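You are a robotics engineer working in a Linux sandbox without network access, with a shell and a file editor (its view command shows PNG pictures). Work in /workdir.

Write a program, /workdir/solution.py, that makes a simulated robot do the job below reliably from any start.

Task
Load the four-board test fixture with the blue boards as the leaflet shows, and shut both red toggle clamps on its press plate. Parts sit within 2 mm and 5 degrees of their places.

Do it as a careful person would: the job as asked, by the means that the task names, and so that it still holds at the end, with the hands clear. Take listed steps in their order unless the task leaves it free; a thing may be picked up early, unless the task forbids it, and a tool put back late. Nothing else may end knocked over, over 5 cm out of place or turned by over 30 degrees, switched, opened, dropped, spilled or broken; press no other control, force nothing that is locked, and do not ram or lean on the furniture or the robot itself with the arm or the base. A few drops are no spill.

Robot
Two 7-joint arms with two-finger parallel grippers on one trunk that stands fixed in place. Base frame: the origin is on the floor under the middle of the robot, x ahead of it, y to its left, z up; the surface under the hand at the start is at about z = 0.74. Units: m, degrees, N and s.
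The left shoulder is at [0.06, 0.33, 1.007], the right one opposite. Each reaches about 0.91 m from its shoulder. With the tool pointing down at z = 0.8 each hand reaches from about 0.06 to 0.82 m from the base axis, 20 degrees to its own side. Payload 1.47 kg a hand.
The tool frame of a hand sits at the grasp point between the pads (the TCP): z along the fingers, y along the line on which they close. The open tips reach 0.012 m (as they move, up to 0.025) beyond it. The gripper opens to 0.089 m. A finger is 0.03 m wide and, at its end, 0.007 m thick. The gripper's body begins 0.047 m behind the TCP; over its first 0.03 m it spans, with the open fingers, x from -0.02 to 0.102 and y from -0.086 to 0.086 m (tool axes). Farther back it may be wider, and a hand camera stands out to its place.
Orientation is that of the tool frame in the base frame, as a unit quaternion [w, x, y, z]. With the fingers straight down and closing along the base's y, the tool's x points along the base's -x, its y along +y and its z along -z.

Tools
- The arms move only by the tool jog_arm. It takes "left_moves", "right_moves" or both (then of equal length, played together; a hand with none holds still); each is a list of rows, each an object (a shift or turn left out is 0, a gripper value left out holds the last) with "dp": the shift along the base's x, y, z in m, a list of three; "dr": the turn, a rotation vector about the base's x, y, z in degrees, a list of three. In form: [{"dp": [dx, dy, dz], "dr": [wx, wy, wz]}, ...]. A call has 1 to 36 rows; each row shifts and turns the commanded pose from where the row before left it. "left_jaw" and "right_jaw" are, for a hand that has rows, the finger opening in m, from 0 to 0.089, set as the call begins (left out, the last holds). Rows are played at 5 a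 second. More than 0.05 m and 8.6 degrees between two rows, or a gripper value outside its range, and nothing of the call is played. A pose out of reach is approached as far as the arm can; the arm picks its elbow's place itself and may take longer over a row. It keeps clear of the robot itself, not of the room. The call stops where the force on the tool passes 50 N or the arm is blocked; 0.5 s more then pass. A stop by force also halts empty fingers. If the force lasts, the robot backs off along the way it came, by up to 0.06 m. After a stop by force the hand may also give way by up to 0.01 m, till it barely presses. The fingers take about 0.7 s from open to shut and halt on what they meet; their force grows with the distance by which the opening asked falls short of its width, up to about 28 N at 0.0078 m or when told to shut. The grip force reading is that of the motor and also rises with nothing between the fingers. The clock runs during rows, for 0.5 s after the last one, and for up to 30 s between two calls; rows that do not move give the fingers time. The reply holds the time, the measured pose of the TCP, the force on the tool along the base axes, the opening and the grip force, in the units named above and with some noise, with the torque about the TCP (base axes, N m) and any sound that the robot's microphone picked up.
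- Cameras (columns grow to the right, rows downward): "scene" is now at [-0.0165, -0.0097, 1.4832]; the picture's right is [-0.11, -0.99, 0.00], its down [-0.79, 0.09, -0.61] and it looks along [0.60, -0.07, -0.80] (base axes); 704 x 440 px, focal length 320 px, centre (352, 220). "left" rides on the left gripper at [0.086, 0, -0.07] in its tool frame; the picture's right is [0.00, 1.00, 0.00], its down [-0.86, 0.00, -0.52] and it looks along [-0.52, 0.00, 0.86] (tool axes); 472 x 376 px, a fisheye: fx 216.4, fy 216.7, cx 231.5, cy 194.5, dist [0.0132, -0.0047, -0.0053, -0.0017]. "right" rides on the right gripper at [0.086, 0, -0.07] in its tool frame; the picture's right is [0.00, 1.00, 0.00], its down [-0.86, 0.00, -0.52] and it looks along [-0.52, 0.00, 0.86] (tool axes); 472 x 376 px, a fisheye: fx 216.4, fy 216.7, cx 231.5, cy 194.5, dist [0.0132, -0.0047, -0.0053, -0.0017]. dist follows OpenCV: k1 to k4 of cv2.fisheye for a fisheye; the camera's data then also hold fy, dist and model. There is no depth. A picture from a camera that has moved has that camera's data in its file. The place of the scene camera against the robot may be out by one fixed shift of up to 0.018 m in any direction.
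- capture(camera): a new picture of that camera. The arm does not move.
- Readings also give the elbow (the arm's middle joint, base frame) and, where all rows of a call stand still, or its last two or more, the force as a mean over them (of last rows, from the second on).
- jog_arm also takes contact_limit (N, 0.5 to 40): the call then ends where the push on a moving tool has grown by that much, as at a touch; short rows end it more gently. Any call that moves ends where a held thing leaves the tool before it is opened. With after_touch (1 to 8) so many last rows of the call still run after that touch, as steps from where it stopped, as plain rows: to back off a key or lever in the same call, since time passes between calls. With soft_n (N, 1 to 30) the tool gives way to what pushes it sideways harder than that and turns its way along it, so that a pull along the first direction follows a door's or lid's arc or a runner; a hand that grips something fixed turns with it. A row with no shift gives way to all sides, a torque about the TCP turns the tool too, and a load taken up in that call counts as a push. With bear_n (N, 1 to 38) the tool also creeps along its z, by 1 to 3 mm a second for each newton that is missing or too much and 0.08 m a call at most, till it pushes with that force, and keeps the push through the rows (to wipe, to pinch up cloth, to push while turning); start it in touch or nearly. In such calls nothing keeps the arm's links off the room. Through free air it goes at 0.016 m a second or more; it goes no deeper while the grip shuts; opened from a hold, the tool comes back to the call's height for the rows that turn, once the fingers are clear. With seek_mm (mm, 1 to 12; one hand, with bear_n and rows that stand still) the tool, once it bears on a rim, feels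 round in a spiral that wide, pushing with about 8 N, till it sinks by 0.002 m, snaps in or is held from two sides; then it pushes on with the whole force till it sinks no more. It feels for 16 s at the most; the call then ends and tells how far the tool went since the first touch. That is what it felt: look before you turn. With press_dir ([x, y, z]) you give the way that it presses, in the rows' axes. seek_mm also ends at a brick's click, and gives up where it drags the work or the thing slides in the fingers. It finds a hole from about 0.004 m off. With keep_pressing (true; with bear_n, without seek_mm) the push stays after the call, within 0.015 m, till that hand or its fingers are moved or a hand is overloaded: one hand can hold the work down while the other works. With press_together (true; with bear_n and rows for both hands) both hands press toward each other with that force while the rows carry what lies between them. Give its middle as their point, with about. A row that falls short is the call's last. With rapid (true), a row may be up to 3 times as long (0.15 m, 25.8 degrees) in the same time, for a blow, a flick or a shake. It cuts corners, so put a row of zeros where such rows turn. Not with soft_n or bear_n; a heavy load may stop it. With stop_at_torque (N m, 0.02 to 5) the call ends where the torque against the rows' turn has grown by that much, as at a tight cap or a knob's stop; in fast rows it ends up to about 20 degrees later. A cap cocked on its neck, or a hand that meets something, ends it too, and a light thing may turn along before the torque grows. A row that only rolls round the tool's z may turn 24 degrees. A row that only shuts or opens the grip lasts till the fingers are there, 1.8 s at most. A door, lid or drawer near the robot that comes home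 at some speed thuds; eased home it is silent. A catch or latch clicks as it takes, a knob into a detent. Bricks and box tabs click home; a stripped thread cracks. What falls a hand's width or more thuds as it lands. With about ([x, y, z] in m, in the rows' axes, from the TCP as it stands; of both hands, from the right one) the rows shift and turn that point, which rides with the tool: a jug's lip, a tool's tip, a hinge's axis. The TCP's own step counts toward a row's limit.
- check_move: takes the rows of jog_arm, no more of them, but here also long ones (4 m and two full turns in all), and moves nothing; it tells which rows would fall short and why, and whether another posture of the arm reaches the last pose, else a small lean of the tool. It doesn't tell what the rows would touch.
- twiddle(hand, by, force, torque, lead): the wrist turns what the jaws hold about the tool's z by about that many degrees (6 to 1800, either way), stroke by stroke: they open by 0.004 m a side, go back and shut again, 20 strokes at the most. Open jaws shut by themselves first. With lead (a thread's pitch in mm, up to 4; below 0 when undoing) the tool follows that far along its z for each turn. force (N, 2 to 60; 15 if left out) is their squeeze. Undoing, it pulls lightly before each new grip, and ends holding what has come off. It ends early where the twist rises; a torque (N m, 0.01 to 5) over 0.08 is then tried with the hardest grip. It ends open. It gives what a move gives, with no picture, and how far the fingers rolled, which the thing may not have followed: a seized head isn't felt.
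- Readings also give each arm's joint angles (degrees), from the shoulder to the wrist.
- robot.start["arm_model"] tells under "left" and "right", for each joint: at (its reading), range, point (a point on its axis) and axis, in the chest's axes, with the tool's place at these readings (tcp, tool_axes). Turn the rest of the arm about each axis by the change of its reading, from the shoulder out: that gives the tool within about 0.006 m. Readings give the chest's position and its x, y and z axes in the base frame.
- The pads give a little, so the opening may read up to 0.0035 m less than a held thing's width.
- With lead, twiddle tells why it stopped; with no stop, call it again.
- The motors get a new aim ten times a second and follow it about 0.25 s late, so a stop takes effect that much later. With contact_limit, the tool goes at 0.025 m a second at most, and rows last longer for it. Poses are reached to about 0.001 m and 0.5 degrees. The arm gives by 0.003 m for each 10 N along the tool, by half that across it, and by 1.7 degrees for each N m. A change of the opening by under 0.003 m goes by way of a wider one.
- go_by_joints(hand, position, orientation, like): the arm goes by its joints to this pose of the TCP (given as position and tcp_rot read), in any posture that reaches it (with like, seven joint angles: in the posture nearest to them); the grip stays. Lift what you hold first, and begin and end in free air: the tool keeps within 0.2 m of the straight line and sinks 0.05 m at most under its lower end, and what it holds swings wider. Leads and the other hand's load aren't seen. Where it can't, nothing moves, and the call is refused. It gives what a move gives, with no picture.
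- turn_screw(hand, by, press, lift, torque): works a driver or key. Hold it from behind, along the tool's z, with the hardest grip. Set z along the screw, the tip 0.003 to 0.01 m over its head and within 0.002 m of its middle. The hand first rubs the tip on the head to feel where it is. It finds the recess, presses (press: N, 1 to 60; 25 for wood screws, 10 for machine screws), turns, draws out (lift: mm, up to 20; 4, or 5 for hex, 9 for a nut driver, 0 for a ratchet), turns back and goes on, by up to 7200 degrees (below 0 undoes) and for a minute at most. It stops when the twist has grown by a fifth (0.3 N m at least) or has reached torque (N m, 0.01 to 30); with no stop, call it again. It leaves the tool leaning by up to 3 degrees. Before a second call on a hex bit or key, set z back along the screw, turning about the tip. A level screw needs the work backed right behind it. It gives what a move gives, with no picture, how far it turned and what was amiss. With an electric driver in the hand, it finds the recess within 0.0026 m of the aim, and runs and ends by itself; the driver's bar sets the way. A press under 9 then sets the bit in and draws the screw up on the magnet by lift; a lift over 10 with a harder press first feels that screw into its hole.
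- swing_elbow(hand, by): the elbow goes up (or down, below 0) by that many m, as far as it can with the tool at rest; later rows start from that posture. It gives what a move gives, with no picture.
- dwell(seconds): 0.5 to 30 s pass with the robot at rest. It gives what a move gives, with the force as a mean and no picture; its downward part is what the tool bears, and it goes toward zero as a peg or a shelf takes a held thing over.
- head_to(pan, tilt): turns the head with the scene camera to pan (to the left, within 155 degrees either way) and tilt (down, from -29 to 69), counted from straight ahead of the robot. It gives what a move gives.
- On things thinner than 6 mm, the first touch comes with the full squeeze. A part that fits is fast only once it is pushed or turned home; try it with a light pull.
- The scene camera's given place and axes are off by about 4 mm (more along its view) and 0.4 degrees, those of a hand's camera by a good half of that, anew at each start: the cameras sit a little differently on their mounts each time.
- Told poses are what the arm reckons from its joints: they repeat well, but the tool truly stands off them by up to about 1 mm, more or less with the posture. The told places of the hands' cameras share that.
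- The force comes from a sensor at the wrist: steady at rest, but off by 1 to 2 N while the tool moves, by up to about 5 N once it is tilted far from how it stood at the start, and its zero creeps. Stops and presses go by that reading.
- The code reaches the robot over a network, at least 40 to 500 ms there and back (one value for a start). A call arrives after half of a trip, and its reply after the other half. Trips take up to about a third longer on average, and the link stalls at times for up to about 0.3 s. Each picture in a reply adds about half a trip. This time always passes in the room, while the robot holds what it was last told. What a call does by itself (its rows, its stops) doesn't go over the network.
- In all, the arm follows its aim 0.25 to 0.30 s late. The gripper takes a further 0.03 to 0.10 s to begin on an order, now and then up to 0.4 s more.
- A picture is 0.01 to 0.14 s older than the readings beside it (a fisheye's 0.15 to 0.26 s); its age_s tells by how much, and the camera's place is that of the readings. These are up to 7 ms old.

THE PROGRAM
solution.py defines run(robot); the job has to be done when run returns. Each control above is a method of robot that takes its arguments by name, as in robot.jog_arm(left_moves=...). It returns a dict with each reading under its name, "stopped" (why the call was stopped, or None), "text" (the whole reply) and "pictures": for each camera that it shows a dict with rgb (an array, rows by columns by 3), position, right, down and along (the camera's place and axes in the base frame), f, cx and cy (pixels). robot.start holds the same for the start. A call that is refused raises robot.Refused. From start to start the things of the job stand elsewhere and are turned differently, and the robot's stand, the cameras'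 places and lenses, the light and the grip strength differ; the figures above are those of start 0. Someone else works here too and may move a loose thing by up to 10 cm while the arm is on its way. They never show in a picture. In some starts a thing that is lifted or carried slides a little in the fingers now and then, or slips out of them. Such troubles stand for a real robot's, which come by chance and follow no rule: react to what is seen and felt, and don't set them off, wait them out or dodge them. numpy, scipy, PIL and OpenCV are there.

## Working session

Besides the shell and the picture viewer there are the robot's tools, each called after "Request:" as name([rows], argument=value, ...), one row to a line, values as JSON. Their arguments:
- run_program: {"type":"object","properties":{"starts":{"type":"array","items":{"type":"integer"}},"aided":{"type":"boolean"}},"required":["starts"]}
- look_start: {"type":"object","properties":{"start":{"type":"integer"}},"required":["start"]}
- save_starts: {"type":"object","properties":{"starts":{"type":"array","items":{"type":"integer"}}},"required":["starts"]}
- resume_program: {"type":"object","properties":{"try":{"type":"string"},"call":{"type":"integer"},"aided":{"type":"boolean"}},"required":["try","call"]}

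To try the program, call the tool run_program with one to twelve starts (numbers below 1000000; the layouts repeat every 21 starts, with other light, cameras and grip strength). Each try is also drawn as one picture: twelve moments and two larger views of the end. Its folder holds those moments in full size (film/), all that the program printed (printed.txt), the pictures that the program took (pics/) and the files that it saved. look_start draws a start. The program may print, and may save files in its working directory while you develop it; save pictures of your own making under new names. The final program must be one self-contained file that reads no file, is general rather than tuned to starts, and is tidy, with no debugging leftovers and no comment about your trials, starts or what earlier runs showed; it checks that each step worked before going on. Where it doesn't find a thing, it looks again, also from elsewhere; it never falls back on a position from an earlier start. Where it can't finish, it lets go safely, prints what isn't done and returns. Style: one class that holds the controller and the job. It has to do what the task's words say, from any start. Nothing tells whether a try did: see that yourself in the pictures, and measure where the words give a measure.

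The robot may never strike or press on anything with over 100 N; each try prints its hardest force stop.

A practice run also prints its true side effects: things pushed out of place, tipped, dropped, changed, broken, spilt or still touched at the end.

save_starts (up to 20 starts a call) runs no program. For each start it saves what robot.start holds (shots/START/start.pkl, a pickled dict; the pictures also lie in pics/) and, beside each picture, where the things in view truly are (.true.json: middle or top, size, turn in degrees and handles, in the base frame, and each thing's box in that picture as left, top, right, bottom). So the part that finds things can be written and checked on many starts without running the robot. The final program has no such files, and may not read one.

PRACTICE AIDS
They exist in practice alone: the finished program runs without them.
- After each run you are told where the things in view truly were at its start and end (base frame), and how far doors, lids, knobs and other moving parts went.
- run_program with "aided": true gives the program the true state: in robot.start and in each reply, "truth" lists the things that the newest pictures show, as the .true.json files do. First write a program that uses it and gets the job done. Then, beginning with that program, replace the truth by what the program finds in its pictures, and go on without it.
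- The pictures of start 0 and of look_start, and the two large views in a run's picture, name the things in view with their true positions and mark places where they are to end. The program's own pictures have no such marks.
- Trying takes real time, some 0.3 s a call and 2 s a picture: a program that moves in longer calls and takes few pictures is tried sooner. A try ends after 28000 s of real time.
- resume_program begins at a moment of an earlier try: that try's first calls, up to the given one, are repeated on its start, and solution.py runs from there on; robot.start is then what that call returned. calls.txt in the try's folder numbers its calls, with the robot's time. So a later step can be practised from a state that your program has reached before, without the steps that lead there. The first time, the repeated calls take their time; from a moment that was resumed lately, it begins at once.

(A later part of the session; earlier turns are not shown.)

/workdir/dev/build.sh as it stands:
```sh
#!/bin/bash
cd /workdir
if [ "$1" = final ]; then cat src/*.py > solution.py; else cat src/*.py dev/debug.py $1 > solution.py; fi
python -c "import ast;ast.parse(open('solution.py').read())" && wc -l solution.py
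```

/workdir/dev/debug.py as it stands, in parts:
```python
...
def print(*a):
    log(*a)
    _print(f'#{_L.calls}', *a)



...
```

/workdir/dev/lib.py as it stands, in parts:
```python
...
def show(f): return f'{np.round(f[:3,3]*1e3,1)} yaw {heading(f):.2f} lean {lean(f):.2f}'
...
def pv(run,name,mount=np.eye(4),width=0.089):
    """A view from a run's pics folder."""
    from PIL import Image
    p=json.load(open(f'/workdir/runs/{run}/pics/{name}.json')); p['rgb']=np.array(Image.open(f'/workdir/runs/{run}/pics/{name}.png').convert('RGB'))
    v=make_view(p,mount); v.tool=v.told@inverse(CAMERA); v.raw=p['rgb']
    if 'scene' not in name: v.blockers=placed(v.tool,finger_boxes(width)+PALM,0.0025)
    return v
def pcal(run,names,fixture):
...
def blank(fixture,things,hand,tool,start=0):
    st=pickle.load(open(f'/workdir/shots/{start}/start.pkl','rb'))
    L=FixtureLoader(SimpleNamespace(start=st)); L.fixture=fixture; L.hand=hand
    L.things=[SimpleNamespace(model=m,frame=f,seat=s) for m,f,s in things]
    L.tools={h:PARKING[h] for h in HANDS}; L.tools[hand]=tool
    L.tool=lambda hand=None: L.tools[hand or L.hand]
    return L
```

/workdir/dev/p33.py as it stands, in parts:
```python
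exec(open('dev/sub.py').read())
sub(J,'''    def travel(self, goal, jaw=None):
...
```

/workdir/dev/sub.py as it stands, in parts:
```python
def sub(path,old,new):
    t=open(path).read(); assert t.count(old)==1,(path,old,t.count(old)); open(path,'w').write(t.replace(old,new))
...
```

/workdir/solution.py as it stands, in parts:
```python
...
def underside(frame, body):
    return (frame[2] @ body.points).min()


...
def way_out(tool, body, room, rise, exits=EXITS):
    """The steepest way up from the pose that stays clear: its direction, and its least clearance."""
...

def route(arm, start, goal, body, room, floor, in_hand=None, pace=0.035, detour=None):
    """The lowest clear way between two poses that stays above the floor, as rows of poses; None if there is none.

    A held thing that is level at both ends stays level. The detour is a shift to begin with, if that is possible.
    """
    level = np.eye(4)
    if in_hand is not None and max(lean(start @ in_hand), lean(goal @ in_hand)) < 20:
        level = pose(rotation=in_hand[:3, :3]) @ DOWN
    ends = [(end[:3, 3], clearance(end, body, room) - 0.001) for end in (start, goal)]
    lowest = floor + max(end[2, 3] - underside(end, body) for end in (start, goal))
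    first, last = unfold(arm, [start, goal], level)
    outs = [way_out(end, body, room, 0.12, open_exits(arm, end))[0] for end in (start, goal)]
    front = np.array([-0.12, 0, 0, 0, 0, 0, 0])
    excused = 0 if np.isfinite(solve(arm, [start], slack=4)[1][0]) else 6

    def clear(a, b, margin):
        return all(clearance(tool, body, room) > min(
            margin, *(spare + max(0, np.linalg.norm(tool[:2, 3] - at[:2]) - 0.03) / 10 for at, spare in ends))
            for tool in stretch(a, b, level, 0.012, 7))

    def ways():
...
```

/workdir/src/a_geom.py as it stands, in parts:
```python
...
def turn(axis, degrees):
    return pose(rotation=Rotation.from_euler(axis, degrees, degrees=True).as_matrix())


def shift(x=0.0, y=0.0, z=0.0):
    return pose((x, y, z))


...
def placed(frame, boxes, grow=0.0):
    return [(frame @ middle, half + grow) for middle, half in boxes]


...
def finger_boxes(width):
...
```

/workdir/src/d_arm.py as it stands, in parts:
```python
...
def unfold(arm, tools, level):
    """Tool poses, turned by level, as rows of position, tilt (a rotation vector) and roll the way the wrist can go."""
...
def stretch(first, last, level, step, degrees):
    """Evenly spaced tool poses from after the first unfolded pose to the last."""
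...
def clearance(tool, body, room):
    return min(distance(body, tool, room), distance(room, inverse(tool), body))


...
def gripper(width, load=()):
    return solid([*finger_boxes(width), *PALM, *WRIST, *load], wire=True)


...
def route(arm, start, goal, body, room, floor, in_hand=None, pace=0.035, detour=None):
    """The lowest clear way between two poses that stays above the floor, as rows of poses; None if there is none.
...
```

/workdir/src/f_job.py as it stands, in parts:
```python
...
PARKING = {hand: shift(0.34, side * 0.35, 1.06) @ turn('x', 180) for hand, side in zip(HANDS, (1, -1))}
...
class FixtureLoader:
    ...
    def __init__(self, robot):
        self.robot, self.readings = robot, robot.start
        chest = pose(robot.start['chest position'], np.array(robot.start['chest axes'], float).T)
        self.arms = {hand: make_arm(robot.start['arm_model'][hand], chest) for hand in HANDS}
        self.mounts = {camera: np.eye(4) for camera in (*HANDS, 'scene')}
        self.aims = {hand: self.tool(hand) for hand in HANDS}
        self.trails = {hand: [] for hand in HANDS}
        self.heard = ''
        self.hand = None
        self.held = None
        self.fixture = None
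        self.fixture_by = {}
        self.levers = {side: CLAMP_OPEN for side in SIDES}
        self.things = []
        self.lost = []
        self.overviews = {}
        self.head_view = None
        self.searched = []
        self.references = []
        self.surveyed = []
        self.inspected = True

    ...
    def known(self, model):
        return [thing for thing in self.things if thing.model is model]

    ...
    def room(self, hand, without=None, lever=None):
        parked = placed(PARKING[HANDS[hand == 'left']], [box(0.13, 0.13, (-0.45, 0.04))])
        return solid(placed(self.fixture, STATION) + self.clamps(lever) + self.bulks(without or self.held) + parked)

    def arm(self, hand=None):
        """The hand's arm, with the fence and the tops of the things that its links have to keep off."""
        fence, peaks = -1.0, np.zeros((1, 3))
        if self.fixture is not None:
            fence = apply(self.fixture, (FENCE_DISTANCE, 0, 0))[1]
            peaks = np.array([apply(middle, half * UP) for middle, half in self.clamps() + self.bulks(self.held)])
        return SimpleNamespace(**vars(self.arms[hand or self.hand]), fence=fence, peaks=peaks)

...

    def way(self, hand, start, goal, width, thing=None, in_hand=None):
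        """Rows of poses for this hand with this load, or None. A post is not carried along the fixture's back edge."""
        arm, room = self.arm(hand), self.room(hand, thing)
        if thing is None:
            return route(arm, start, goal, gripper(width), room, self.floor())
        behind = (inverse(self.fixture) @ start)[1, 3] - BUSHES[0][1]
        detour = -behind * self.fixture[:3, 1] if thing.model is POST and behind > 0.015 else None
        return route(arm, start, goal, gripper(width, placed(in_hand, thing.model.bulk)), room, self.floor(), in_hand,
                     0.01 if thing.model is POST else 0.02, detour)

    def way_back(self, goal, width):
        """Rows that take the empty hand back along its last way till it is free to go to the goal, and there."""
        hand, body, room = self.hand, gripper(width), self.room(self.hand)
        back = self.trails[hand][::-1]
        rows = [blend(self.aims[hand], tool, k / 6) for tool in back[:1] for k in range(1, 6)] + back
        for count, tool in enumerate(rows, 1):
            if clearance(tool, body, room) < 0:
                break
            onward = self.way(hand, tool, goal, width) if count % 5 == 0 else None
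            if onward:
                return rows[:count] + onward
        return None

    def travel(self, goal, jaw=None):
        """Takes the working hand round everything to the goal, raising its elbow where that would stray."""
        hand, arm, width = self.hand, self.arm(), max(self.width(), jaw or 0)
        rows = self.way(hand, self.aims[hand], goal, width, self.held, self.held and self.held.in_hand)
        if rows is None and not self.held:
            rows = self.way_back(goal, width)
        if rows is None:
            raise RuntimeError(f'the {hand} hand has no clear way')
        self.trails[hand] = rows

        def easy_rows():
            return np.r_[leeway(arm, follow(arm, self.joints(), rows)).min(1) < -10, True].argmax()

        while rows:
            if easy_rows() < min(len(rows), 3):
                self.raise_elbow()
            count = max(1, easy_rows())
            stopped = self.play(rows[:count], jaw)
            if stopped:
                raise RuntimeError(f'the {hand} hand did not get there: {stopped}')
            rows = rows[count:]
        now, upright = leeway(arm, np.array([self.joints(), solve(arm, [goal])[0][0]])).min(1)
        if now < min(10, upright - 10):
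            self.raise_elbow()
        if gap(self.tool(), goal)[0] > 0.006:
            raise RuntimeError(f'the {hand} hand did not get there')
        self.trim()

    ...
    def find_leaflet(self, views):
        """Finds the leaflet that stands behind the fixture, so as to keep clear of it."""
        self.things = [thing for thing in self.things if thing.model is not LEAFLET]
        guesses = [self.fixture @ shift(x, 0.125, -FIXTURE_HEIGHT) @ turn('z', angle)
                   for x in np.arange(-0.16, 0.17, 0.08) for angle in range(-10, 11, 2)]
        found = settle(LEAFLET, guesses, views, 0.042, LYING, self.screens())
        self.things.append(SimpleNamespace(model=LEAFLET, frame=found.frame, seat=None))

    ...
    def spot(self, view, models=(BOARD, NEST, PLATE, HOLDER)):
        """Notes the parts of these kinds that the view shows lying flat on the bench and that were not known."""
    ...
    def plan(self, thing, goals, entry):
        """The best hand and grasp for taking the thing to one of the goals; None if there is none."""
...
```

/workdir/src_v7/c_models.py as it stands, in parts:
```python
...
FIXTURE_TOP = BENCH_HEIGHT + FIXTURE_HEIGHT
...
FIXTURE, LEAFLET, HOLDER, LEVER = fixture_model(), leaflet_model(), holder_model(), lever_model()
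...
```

```bash
cd /workdir; cat src/a_geom.py | sed -n 1,115p; ls runs/031_start160/pics | head -30 | tr '\n' ' '; cat dev/debug.py
```

```text
from itertools import product
from types import SimpleNamespace

import cv2
import numpy as np
from scipy import ndimage
from scipy.spatial.transform import Rotation

# ------------------------------------------------------------------ poses and boxes

UP = np.array([0.0, 0.0, 1.0])


def pose(position=(0, 0, 0), rotation=None):
    result = np.eye(4)
    result[:3, 3] = position
    if rotation is not None:
        result[:3, :3] = rotation
    return result


def turn(axis, degrees):
    return pose(rotation=Rotation.from_euler(axis, degrees, degrees=True).as_matrix())


def shift(x=0.0, y=0.0, z=0.0):
    return pose((x, y, z))


def twist(six):
    return pose(six[:3], Rotation.from_rotvec(six[3:]).as_matrix())


def inverse(frame):
    return pose(-frame[:3, :3].T @ frame[:3, 3], frame[:3, :3].T)


def apply(frame, points):
    return np.asarray(points) @ frame[:3, :3].T + frame[:3, 3]


def unit(vectors):
    return vectors / (np.linalg.norm(vectors, axis=-1, keepdims=True) + 1e-12)


def rotation_between(start, end):
    """Rotation vector in the base frame, in degrees."""
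    return np.degrees(Rotation.from_matrix(end[:3, :3] @ start[:3, :3].T).as_rotvec())


def gap(a, b):
    """Distance and angle between two poses."""
    return np.linalg.norm(a[:3, 3] - b[:3, 3]), np.linalg.norm(rotation_between(a, b))


def blend(a, b, part):
    spin = Rotation.from_rotvec(np.radians(rotation_between(a, b)) * part).as_matrix()
    return pose(a[:3, 3] + (b[:3, 3] - a[:3, 3]) * part, spin @ a[:3, :3])


def heading(frame):
    return np.degrees(np.arctan2(frame[1, 0], frame[0, 0]))


def lean(frame):
    return np.degrees(np.arccos(np.clip(frame[2, 2], -1, 1)))


def box(x, y, z):
    """A box as (pose, half sizes), from its span along each axis; one number n means -n to n."""
    spans = np.array([(-s, s) if np.isscalar(s) else sorted(s) for s in (x, y, z)], float)
    return pose(spans.mean(1)), (spans[:, 1] - spans[:, 0]) / 2


def placed(frame, boxes, grow=0.0):
    return [(frame @ middle, half + grow) for middle, half in boxes]


def hidden(points, eye, boxes):
    """Which points are hidden from the eye by one of the boxes."""
    result = np.zeros(len(points), bool)
    for middle, half in boxes:
        into = inverse(middle)
        start = apply(into, points)
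        way = apply(into, eye) - start
        way[np.abs(way) < 1e-9] = 1e-9
        low, high = (-half - start) / way, (half - start) / way
        enter, leave = np.minimum(low, high).max(1), np.maximum(low, high).min(1)
        result |= (np.maximum(enter, 0) + 0.004 < np.minimum(leave, 1))
    return result


# ------------------------------------------------------------------ the gripper

def finger_reach(width):
    """How far the finger tips stand beyond the TCP at this opening."""
    return 0.0252 - 2.1 * max(width - 0.01, 0) ** 2


def finger_boxes(width):
    tip, inner, boxes = finger_reach(width), width / 2, []
    for side in (-1, 1):
        boxes += [box(0.015, (side * inner, side * (inner + 0.007)), (tip - 0.042, tip)),
                  box(0.010, (side * inner, side * (inner + 0.0135)), (tip - 0.05, tip - 0.009)),
                  box(0.016, (side * inner, side * (inner + 0.026)), (tip - 0.08, tip - 0.04)),
                  box(0.008, (side * inner, side * (0.055 + 0.36 * width)), (tip - 0.1, tip - 0.052))]
    return boxes


PALM = [box((-0.024, 0.030), 0.052, (-0.10, -0.047))]
WRIST = [box(0.04, 0.052, (-0.16, -0.10)), box((-0.06, -0.03), 0.017, (-0.125, -0.08)),
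         box((0.07, 0.11), 0.014, (-0.102, -0.066)), box((0.03, 0.075), 0.006, (-0.13, -0.085)),
         box(0.055, 0.055, (-0.30, -0.16))]
DOWN = turn('y', 180)
CAMERA = pose((0.086, 0, -0.07)) @ turn('y', -31.1) @ turn('z', 90)
000_left.json 000_left.png 000_right.json 000_right.png 000_scene.json 000_scene.png 005_scene.json 005_scene.png 008_left.json 008_left.png 010_left.json 010_left.png 013_left.json 013_left.png 019_right.json 019_right.png 022_right.json 022_right.png 025_right.json 025_right.png 028_right.json 028_right.png 032_right.json 032_right.png 035_right.json 035_right.png 045_right.json 045_right.png 048_right.json 048_right.png 

# ================================================================== development hooks
import pickle as _pk, time as _tm, traceback as _tb
np.set_printoptions(precision=4, suppress=True, linewidth=200)
_fit, _settle = fit, settle
_L = SimpleNamespace(n=0, calls=0, quiet=0, fits=[], file=open('log.txt', 'w'))
_print = print


def log(*a):
    _print(*a, file=_L.file, flush=True)


def print(*a):
    log(*a)
    _print(f'#{_L.calls}', *a)



def _show(f):
    return f'{np.round(f[:3, 3] * 1e3, 1)} yaw {heading(f):.2f} lean {lean(f):.2f}'


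def _note(model, found, views, blockers, before):
    ns = [getattr(v, 'n', -1) for v in views]
    d = inverse(before) @ found.frame
    log(f'      fit {model.name} v{ns} q{found.quality:.2f} n{found.count} {_show(found.frame)} moved {np.round(d[:3, 3] * 1e3, 1)} {np.round(rotation_between(np.eye(4), d), 1)}')
    _L.fits.append((model.name, ns, found.frame, found.quality, list(blockers)))


def fit(model, frame, views, freedom, reaches=(4, 3, 2, 1.5), blockers=(), mount_freedom=None):
    found = _fit(model, frame, views, freedom, reaches, blockers, mount_freedom)
    if not _L.quiet and model is not LEVER:
        _note(model, found, views, blockers, frame)
        if mount_freedom:
            log('      mount', np.round(found.mount[:3, 3] * 1e3, 2), np.round(rotation_between(np.eye(4), found.mount), 2))
    return found


def settle(model, guesses, views, radius, freedom, blockers=(), *a, **k):
    _L.quiet += 1
    found = _settle(model, guesses, views, radius, freedom, blockers, *a, **k)
    _L.quiet -= 1
    _note(model, found, views, blockers, min(guesses, key=lambda g: gap(g, found.frame)[1]))
    return found


class Debug(FixtureLoader):
    def call(self, control, **a):
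        if _tm.process_time() > 650:
            raise SystemError('cpu guard')
        reply = super().call(control, **a)
        _L.calls += 1
        if control != 'capture':
            h = self.hand or a.get('hand', 'left')
            rows = a.get(h + '_moves', [])
            opts = {k: v for k, v in a.items() if 'moves' not in k and k not in ('position', 'orientation', 'like')}
            log(f"  #{_L.calls} t{reply['time']:.1f} {control[:3]} {h[0]} r{len(rows)} {opts} -> {np.round(np.array(reply[h + '_position']) * 1e3, 1)} w{reply[h + '_grip_width'] * 1e3:.1f} F{reply[h + '_contact_force']} j{np.round(reply[h + '_joint angles']).astype(int)}"
                  + (f" STOP {reply['stopped']}" if reply['stopped'] else '')
                  + ''.join(f' {k}={v}' for k, v in reply.items() if k not in self.robot.start and k not in ('stopped', 'truth') and not any(w in k for w in ('torque', 'mean force', 'allow'))))
        return reply

    def play(self, poses, jaw=None, **k):
        r = super().play(poses, jaw, **k)
        if not r:
            log(f'      off {np.round((self.tool()[:3, 3] - poses[-1][:3, 3]) * 1e3, 1)} {np.round(rotation_between(poses[-1], self.tool()), 1)}')
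        return r

    def view_of(self, camera, picture):
        view = super().view_of(camera, picture)
        _L.n += 1
        view.n = _L.n
        log(f'  #{_L.calls} picture v{view.n} {camera}')
        _pk.dump(dict(picture=picture, camera=camera, mount=self.mounts[camera], blockers=view.blockers, tool=self.tool(camera) if camera != 'scene' else None,
                      truth=self.readings.get('truth'), held=self.held and (self.held.model.name, self.held.in_hand), fixture=self.fixture, things=[(t.model.name, t.frame, t.seat) for t in self.things]), open(f'v{view.n:03d}.pkl', 'wb'))
        return view

    def plan(self, thing, goals, entry):
        t = _tm.process_time()
        p = super().plan(thing, goals, entry)
        log(f'    plan {thing.model.name} at {_show(thing.frame)}:', p and f'{p.hand} cost {p.cost:.2f} lean {180 - lean(p.take):.0f}/{180 - lean(p.give):.0f} w {p.grasp.width} goal {p.goal}', f'{_tm.process_time() - t:.1f}s')
        return p


def _name(x):
    x = getattr(x, 'thing', x); x = getattr(x, 'model', x)
    return getattr(x, 'name', x if isinstance(x, (str, int)) else '')


def _traced(name):
    def method(self, *a, **k):
        log(f'== {name}', *[_name(x) for x in a[:1]], f'(call {_L.calls})')
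        return getattr(FixtureLoader, name)(self, *a, **k)
    setattr(Debug, name, method)


for _n in ('calibrate', 'search', 'pick', 'place', 'release', 'shut', 'install', 'put_down', 'lay', 'shift_nearer', 'shift_to', 'inspect', 'held_by_bush', 'search_post', 'examine_post', 'look_at_post_end', 'make_room', 'look_again'):
    if hasattr(FixtureLoader, _n):
        _traced(_n)


def run(robot):
    try:
        Debug(robot).run()
    except Exception:
        print(_tb.format_exc())
    _pk.dump(_L.fits, open('fits.pkl', 'wb'))
    print('cpu', _tm.process_time())
```

```bash
cd /workdir; cat > /tmp/d160.py <<'E'
exec(open('/workdir/dev/lib.py').read())
run='031_start160'; f0=shift(0.638,-0.05,FIXTURE_TOP)@turn('z',-90)
fr,mr,q=pcal(run,['019_right','022_right','025_right'],f0); print(q,show(fr))
L=blank(fr,[],'right',PARKING['right']); L.find_leaflet([pv(run,n,mr) for n in ['019_right','022_right','025_right']])
leaf=L.things[0].frame
v=pv(run,'179_right',mr,0.034); L.spot(v,[PLATE]); plate=L.known(PLATE)[0].frame; print(show(plate))
things=[(LEAFLET,leaf,None),(HOLDER,shift(0.76,-0.35,0.74)@turn('z',90),None),(PLATE,plate,None),(NEST,fr,0)]+[(POST,fr@s,k) for k,s in enumerate(POST.seats)]+[(BOARD,fr@s,k) for k,s in enumerate(BOARD.seats)]
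tool=pv(run,'185_right').tool
L=blank(fr,things,'right',tool)
p=L.plan(L.known(PLATE)[0],[fr@PLATE.seats[0]],PLATE.entry)
print(p.hand,show(p.above),p.grasp.opening)
rows=L.way('right',tool,p.above,0.089); room=L.room('right')
for k,r in enumerate(rows): print(k+1,show(r),[round(1e3*clearance(r,gripper(w),room),1) for w in (0.089,0.06,0.034)])
pickle.dump((fr,mr,leaf,plate),open('/tmp/s160.pkl','wb'))
E
python /tmp/d160.py
```

```text
0.9894050529747351 [637.5 -49.8 782. ] yaw -90.10 lean 0.00
[ 591.7 -504.4  739.7] yaw 56.82 lean 0.10
right [ 591.7 -504.3  850.9] yaw -123.18 lean 179.90 0.034
1 [607.4 -32.6 910.9] yaw -94.91 lean 179.55 [72.7, 71.5, 70.4]
2 [577.4 -32.6 910.9] yaw -94.91 lean 179.55 [72.8, 72.0, 75.8]
3 [547.4 -32.6 910.9] yaw -94.91 lean 179.55 [78.9, 79.8, 76.0]
4 [517.4 -32.6 910.9] yaw -94.91 lean 179.55 [83.8, 79.8, 75.8]
5 [517.4 -32.6 910.9] yaw -94.91 lean 179.55 [83.8, 79.8, 75.8]
6 [522.7 -66.3 906.6] yaw -96.93 lean 179.58 [68.6, 68.6, 68.6]
7 [ 528.  -100.   902.3] yaw -98.95 lean 179.60 [45.1, 48.4, 47.0]
8 [ 533.3 -133.7  898. ] yaw -100.97 lean 179.63 [36.7, 39.3, 36.9]
9 [ 538.6 -167.4  893.7] yaw -102.99 lean 179.65 [31.4, 32.5, 32.5]
10 [ 543.9 -201.1  889.5] yaw -105.01 lean 179.68 [24.5, 25.2, 28.1]
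11 [ 549.2 -234.8  885.2] yaw -107.02 lean 179.70 [22.5, 21.7, 27.5]
12 [ 554.6 -268.5  880.9] yaw -109.04 lean 179.73 [20.4, 25.4, 26.4]
13 [ 559.9 -302.2  876.6] yaw -111.06 lean 179.75 [40.2, 33.1, 38.4]
14 [ 565.2 -335.9  872.3] yaw -113.08 lean 179.78 [60.9, 58.9, 52.5]
15 [ 570.5 -369.6  868. ] yaw -115.10 lean 179.80 [52.7, 47.0, 52.9]
16 [ 575.8 -403.2  863.8] yaw -117.12 lean 179.83 [48.4, 40.5, 36.5]
17 [ 581.1 -436.9  859.5] yaw -119.14 lean 179.85 [44.0, 36.2, 32.1]
18 [ 586.4 -470.6  855.2] yaw -121.16 lean 179.87 [39.7, 31.9, 27.8]
19 [ 591.7 -504.3  850.9] yaw -123.18 lean 179.90 [37.8, 27.5, 23.5]
20 [ 591.7 -504.3  850.9] yaw -123.18 lean 179.90 [37.8, 27.5, 23.5]
21 [ 591.7 -504.3  850.9] yaw -123.18 lean 179.90 [37.8, 27.5, 23.5]
```

```bash
cd /workdir; cat >> /tmp/d160.py <<'E'
first,last=unfold(L.arm('right'),[tool,p.above],np.eye(4))
print('direct')
for k,r in enumerate(stretch(first,last,np.eye(4),0.0175,8)): print(k+1,show(r),[round(1e3*clearance(r,gripper(w),room),1) for w in (0.089,0.06,0.034)])
for n in ('181','185','188','191','195','198','234'):
    t=pv(run,n+'_right').tool
    rows=L.way('right',t,p.above,0.089)
    print(n,len(rows),show(rows[6]),[round(1e3*min(clearance(r,gripper(w),room) for r in rows),1) for w in (0.089,0.06,0.034)])
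E
python /tmp/d160.py | tail -n 38
```

```text
20 [ 591.7 -504.3  850.9] yaw -123.18 lean 179.90 [37.8, 27.5, 23.5]
21 [ 591.7 -504.3  850.9] yaw -123.18 lean 179.90 [37.8, 27.5, 23.5]
direct
1 [635.7 -49.4 908.7] yaw -95.92 lean 179.57 [79.4, 77.9, 73.9]
2 [634.1 -66.3 906.6] yaw -96.93 lean 179.58 [61.3, 61.3, 61.3]
3 [632.5 -83.1 904.5] yaw -97.94 lean 179.59 [55.2, 47.5, 44.5]
4 [ 630.9 -100.   902.3] yaw -98.95 lean 179.60 [47.2, 45.2, 41.3]
5 [ 629.2 -116.8  900.2] yaw -99.96 lean 179.62 [31.6, 33.7, 31.9]
6 [ 627.6 -133.7  898. ] yaw -100.97 lean 179.63 [19.8, 16.2, 18.7]
7 [ 626.  -150.5  895.9] yaw -101.98 lean 179.64 [19.6, 6.6, 1.5]
8 [ 624.3 -167.4  893.7] yaw -102.99 lean 179.65 [18.5, 4.8, -7.8]
9 [ 622.7 -184.2  891.6] yaw -104.00 lean 179.67 [14.5, 2.9, -7.5]
10 [ 621.1 -201.1  889.5] yaw -105.01 lean 179.68 [14.9, 2.2, -5.5]
11 [ 619.4 -217.9  887.3] yaw -106.01 lean 179.69 [11.9, -0.1, -5.4]
12 [ 617.8 -234.8  885.2] yaw -107.02 lean 179.70 [11.8, -0.3, -3.8]
13 [ 616.2 -251.6  883. ] yaw -108.03 lean 179.72 [14.3, 1.6, -5.2]
14 [ 614.6 -268.5  880.9] yaw -109.04 lean 179.73 [17.3, 5.7, 2.2]
15 [ 612.9 -285.3  878.8] yaw -110.05 lean 179.74 [24.8, 17.9, 15.7]
16 [ 611.3 -302.2  876.6] yaw -111.06 lean 179.75 [38.9, 31.5, 29.2]
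17 [ 609.7 -319.   874.5] yaw -112.07 lean 179.77 [47.9, 42.6, 31.9]
18 [ 608.  -335.9  872.3] yaw -113.08 lean 179.78 [57.0, 43.8, 42.6]
19 [ 606.4 -352.7  870.2] yaw -114.09 lean 179.79 [58.2, 50.2, 53.4]
20 [ 604.8 -369.6  868. ] yaw -115.10 lean 179.80 [62.9, 62.2, 62.8]
21 [ 603.2 -386.4  865.9] yaw -116.11 lean 179.82 [50.8, 49.2, 47.6]
22 [ 601.5 -403.2  863.8] yaw -117.12 lean 179.83 [48.4, 40.6, 36.5]
23 [ 599.9 -420.1  861.6] yaw -118.13 lean 179.84 [46.2, 38.4, 34.3]
24 [ 598.3 -436.9  859.5] yaw -119.14 lean 179.85 [44.0, 36.2, 32.2]
25 [ 596.6 -453.8  857.3] yaw -120.15 lean 179.86 [41.9, 34.0, 30.0]
26 [ 595.  -470.6  855.2] yaw -121.16 lean 179.87 [39.7, 31.9, 27.8]
27 [ 593.4 -487.5  853. ] yaw -122.17 lean 179.89 [37.5, 29.7, 25.6]
28 [ 591.7 -504.3  850.9] yaw -123.18 lean 179.90 [37.8, 27.5, 23.5]
181 16 [ 614.8 -267.8  881. ] yaw -108.62 lean 179.85 [12.3, 0.2, -7.2]
185 21 [ 528.  -100.   902.3] yaw -98.95 lean 179.60 [20.4, 21.7, 23.5]
188 16 [ 614.9 -268.   881.3] yaw -109.10 lean 179.51 [12.2, 0.2, -7.3]
191 16 [ 615.5 -268.3  881.2] yaw -109.12 lean 179.83 [12.9, 0.9, -6.4]
195 16 [ 615.1 -268.1  881. ] yaw -109.08 lean 179.71 [12.4, 0.4, -7.1]
198 16 [ 614.9 -268.3  881.6] yaw -109.16 lean 179.76 [12.2, 0.2, -7.3]
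234 16 [ 614.7 -268.   881.2] yaw -109.15 lean 179.62 [11.8, -0.2, -7.7]
```

View /workdir/runs/031_start160/film/10_427s.png

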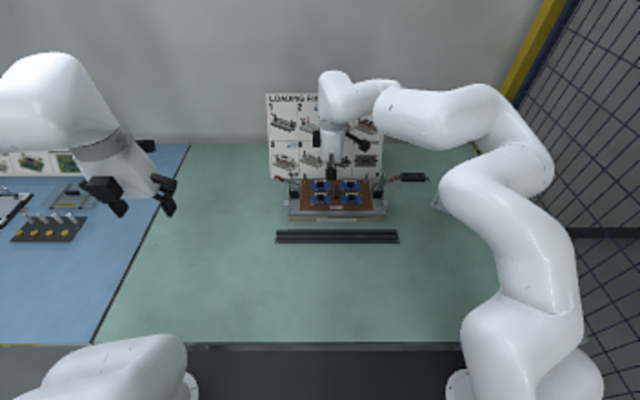

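```bash
cd /workdir; cat dev/sub.py; cat > /tmp/e1.py <<'E'
exec(open('dev/sub.py').read())
sub(J,'''        self.heard = ''
        self.hand = None
''','''        self.headroom = 0
        self.heard = ''
        self.hand = None
''')
sub(J,'''    def way(self, hand, start, goal, width, thing=None, in_hand=None):
        """Rows of poses for this hand with this load, or None. A post is not carried along the fixture's back edge."""
        arm, room = self.arm(hand), self.room(hand, thing)
        if thing is None:
            return route(arm, start, goal, gripper(width), room, self.floor())
''','''    def empty_gripper(self, hand, width):
        """The gripper with its fingers at the openings through which they go from the present one to this."""
        passed = np.arange(self.width(hand), width, np.copysign(0.025, width - self.width(hand)))
        return gripper(width, [body for other in passed if abs(other - width) > 0.003 for body in finger_boxes(other)])

    def way(self, hand, start, goal, width, thing=None, in_hand=None):
        """Rows of poses for this hand with this load, or None. A post is not carried along the fixture's back edge."""
        arm, room, floor = self.arm(hand), self.room(hand, thing), self.floor() + self.headroom
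        if thing is None:
            return route(arm, start, goal, self.empty_gripper(hand, width), room, floor)
''')
sub(J,'''placed(in_hand, thing.model.bulk)), room, self.floor(), in_hand,''','''placed(in_hand, thing.model.bulk)), room, floor, in_hand,''')
sub(J,'''        hand, body, room = self.hand, gripper(width), self.room(self.hand)
''','''        hand, body, room = self.hand, self.empty_gripper(self.hand, width), self.room(self.hand)
''')
sub(J,'''        """Takes the working hand round everything to the goal, raising its elbow where that would stray."""
        hand, arm, width = self.hand, self.arm(), max(self.width(), jaw or 0)
''','''        """Takes the working hand round everything to the goal, raising its elbow where that would stray.

        Once a hand has been stopped on its way, the hands travel higher.
        """
        hand, arm, width = self.hand, self.arm(), jaw or self.width()
''')
sub(J,'''            if stopped:
                raise RuntimeError(f'the {hand} hand did not get there: {stopped}')
''','''            if stopped:
                self.headroom = min(self.headroom + 0.05, 0.1)
                raise RuntimeError(f'the {hand} hand did not get there: {stopped}')
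''')
E
python /tmp/e1.py; diff -r src src_v7; sed -i 's/^L=blank(fr,things,.right.,tool)/L=blank(fr,things,"right",tool); L.width=lambda hand=None: 0.0888/; s/rows=L.way(.right.,t,p.above,0.089)/t0=time.time(); rows=L.way("right",t,p.above,0.034); print(round(time.time()-t0,2),end=" ")/' /tmp/d160.py; python /tmp/d160.py | tail -n 7
```

```text
def sub(path,old,new):
    t=open(path).read(); assert t.count(old)==1,(path,old,t.count(old)); open(path,'w').write(t.replace(old,new))
def between(path,start,end,new):
    t=open(path).read(); assert t.count(start)==1,(start,t.count(start)); a=t.index(start); b=t.index(end,a+1) if end else len(t); open(path,'w').write(t[:a]+new+t[b:])
J='src/f_job.py'; E='src/e_find.py'; C='src/c_models.py'; D='src/d_arm.py'; B='src/b_vision.py'; A='src/a_geom.py'
diff -r src/f_job.py src_v7/f_job.py
25d24
<         self.headroom = 0
177,181d175
<     def empty_gripper(self, hand, width):
<         """The gripper with its fingers at the openings through which they go from the present one to this."""
<         passed = np.arange(self.width(hand), width, np.copysign(0.025, width - self.width(hand)))
<         return gripper(width, [body for other in passed if abs(other - width) > 0.003 for body in finger_boxes(other)])
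< 
184c178
<         arm, room, floor = self.arm(hand), self.room(hand, thing), self.floor() + self.headroom
---
>         arm, room = self.arm(hand), self.room(hand, thing)
186c180
<             return route(arm, start, goal, self.empty_gripper(hand, width), room, floor)
---
>             return route(arm, start, goal, gripper(width), room, self.floor())
189c183
<         return route(arm, start, goal, gripper(width, placed(in_hand, thing.model.bulk)), room, floor, in_hand,
---
>         return route(arm, start, goal, gripper(width, placed(in_hand, thing.model.bulk)), room, self.floor(), in_hand,
194c188
<         hand, body, room = self.hand, self.empty_gripper(self.hand, width), self.room(self.hand)
---
>         hand, body, room = self.hand, gripper(width), self.room(self.hand)
206,210c200,201
<         """Takes the working hand round everything to the goal, raising its elbow where that would stray.
< 
<         Once a hand has been stopped on its way, the hands travel higher.
<         """
<         hand, arm, width = self.hand, self.arm(), jaw or self.width()
---
>         """Takes the working hand round everything to the goal, raising its elbow where that would stray."""
>         hand, arm, width = self.hand, self.arm(), max(self.width(), jaw or 0)
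227d217
<                 self.headroom = min(self.headroom + 0.05, 0.1)
0.08 181 21 [528.4 -98.8 902.5] yaw -98.22 lean 179.82 [19.2, 21.4, 23.5]
0.08 185 21 [ 528.  -100.   902.3] yaw -98.95 lean 179.60 [20.4, 21.7, 23.5]
0.1 188 21 [528.6 -99.2 903.1] yaw -99.04 lean 179.23 [20.0, 21.3, 23.5]
0.1 191 21 [529.7 -99.7 902.9] yaw -99.08 lean 179.77 [20.0, 20.7, 23.5]
0.11 195 21 [528.9 -99.3 902.5] yaw -99.02 lean 179.58 [20.0, 21.1, 23.5]
0.08 198 21 [528.7 -99.8 903.4] yaw -99.15 lean 179.66 [20.3, 21.2, 23.5]
0.08 234 21 [528.2 -99.1 902.8] yaw -99.13 lean 179.42 [20.1, 21.5, 23.5]
```

```bash
cd /workdir; cat > /tmp/e2.py <<'E'
exec(open('dev/sub.py').read())
sub(D,'''def route(arm, start, goal, body, room, floor, in_hand=None, pace=0.035, detour=None):
    """The lowest clear way between two poses that stays above the floor, as rows of poses; None if there is none.

    A held thing that is level at both ends stays level. The detour is a shift to begin with, if that is possible.
    """
''','''def route(arm, start, goal, bodies, room, floor, in_hand=None, pace=0.035, detour=None):
    """The lowest way between two poses that stays above the floor and is clear for each of the bodies (the largest
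    first), as rows of poses; None if there is none.

    A held thing that is level at both ends stays level. The detour is a shift to begin with, if that is possible.
    """
''')
sub(D,'''    ends = [(end[:3, 3], clearance(end, body, room) - 0.001) for end in (start, goal)]
    lowest = floor + max(end[2, 3] - underside(end, body) for end in (start, goal))
''','''    ends = [[(end[:3, 3], clearance(end, body, room) - 0.001) for end in (start, goal)] for body in bodies]
    lowest = floor + max(end[2, 3] - underside(end, bodies[0]) for end in (start, goal))
''')
sub(D,'''way_out(end, body, room, 0.12, open_exits''','''way_out(end, bodies[0], room, 0.12, open_exits''')
sub(D,'''- 0.03) / 10 for at, spare in ends))
            for tool in stretch(a, b, level, 0.012, 7))
''','''- 0.03) / 10 for at, spare in spares))
            for body, spares in zip(bodies, ends) for tool in stretch(a, b, level, 0.012, 7))
''')
sub(J,'''self.empty_gripper(hand, width), room, floor)''','''[self.empty_gripper(hand, width), gripper(width)], room, floor)''')
sub(J,'''route(arm, start, goal, gripper(width, placed(in_hand, thing.model.bulk)), room, floor, in_hand,''','''route(arm, start, goal, [gripper(width, placed(in_hand, thing.model.bulk))], room, floor, in_hand,''')
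E
python /tmp/e2.py; grep -n "route(" src/*.py; python /tmp/d160.py | tail -n 7; dev/build.sh final; awk 'length>120' solution.py; python -m pyflakes solution.py 2>/dev/null
```

```text
src/d_arm.py:183:def route(arm, start, goal, bodies, room, floor, in_hand=None, pace=0.035, detour=None):
src/f_job.py:186:            return route(arm, start, goal, [self.empty_gripper(hand, width), gripper(width)], room, floor)
src/f_job.py:189:        return route(arm, start, goal, [gripper(width, placed(in_hand, thing.model.bulk))], room, floor, in_hand,
0.13 181 21 [528.4 -98.8 902.5] yaw -98.22 lean 179.82 [19.2, 21.4, 23.5]
0.14 185 21 [ 528.  -100.   902.3] yaw -98.95 lean 179.60 [20.4, 21.7, 23.5]
0.13 188 21 [528.6 -99.2 903.1] yaw -99.04 lean 179.23 [20.0, 21.3, 23.5]
0.12 191 21 [529.7 -99.7 902.9] yaw -99.08 lean 179.77 [20.0, 20.7, 23.5]
0.09 195 21 [528.9 -99.3 902.5] yaw -99.02 lean 179.58 [20.0, 21.1, 23.5]
0.11 198 21 [528.7 -99.8 903.4] yaw -99.15 lean 179.66 [20.3, 21.2, 23.5]
0.12 234 21 [528.2 -99.1 902.8] yaw -99.13 lean 179.42 [20.1, 21.5, 23.5]
2058 solution.py
```

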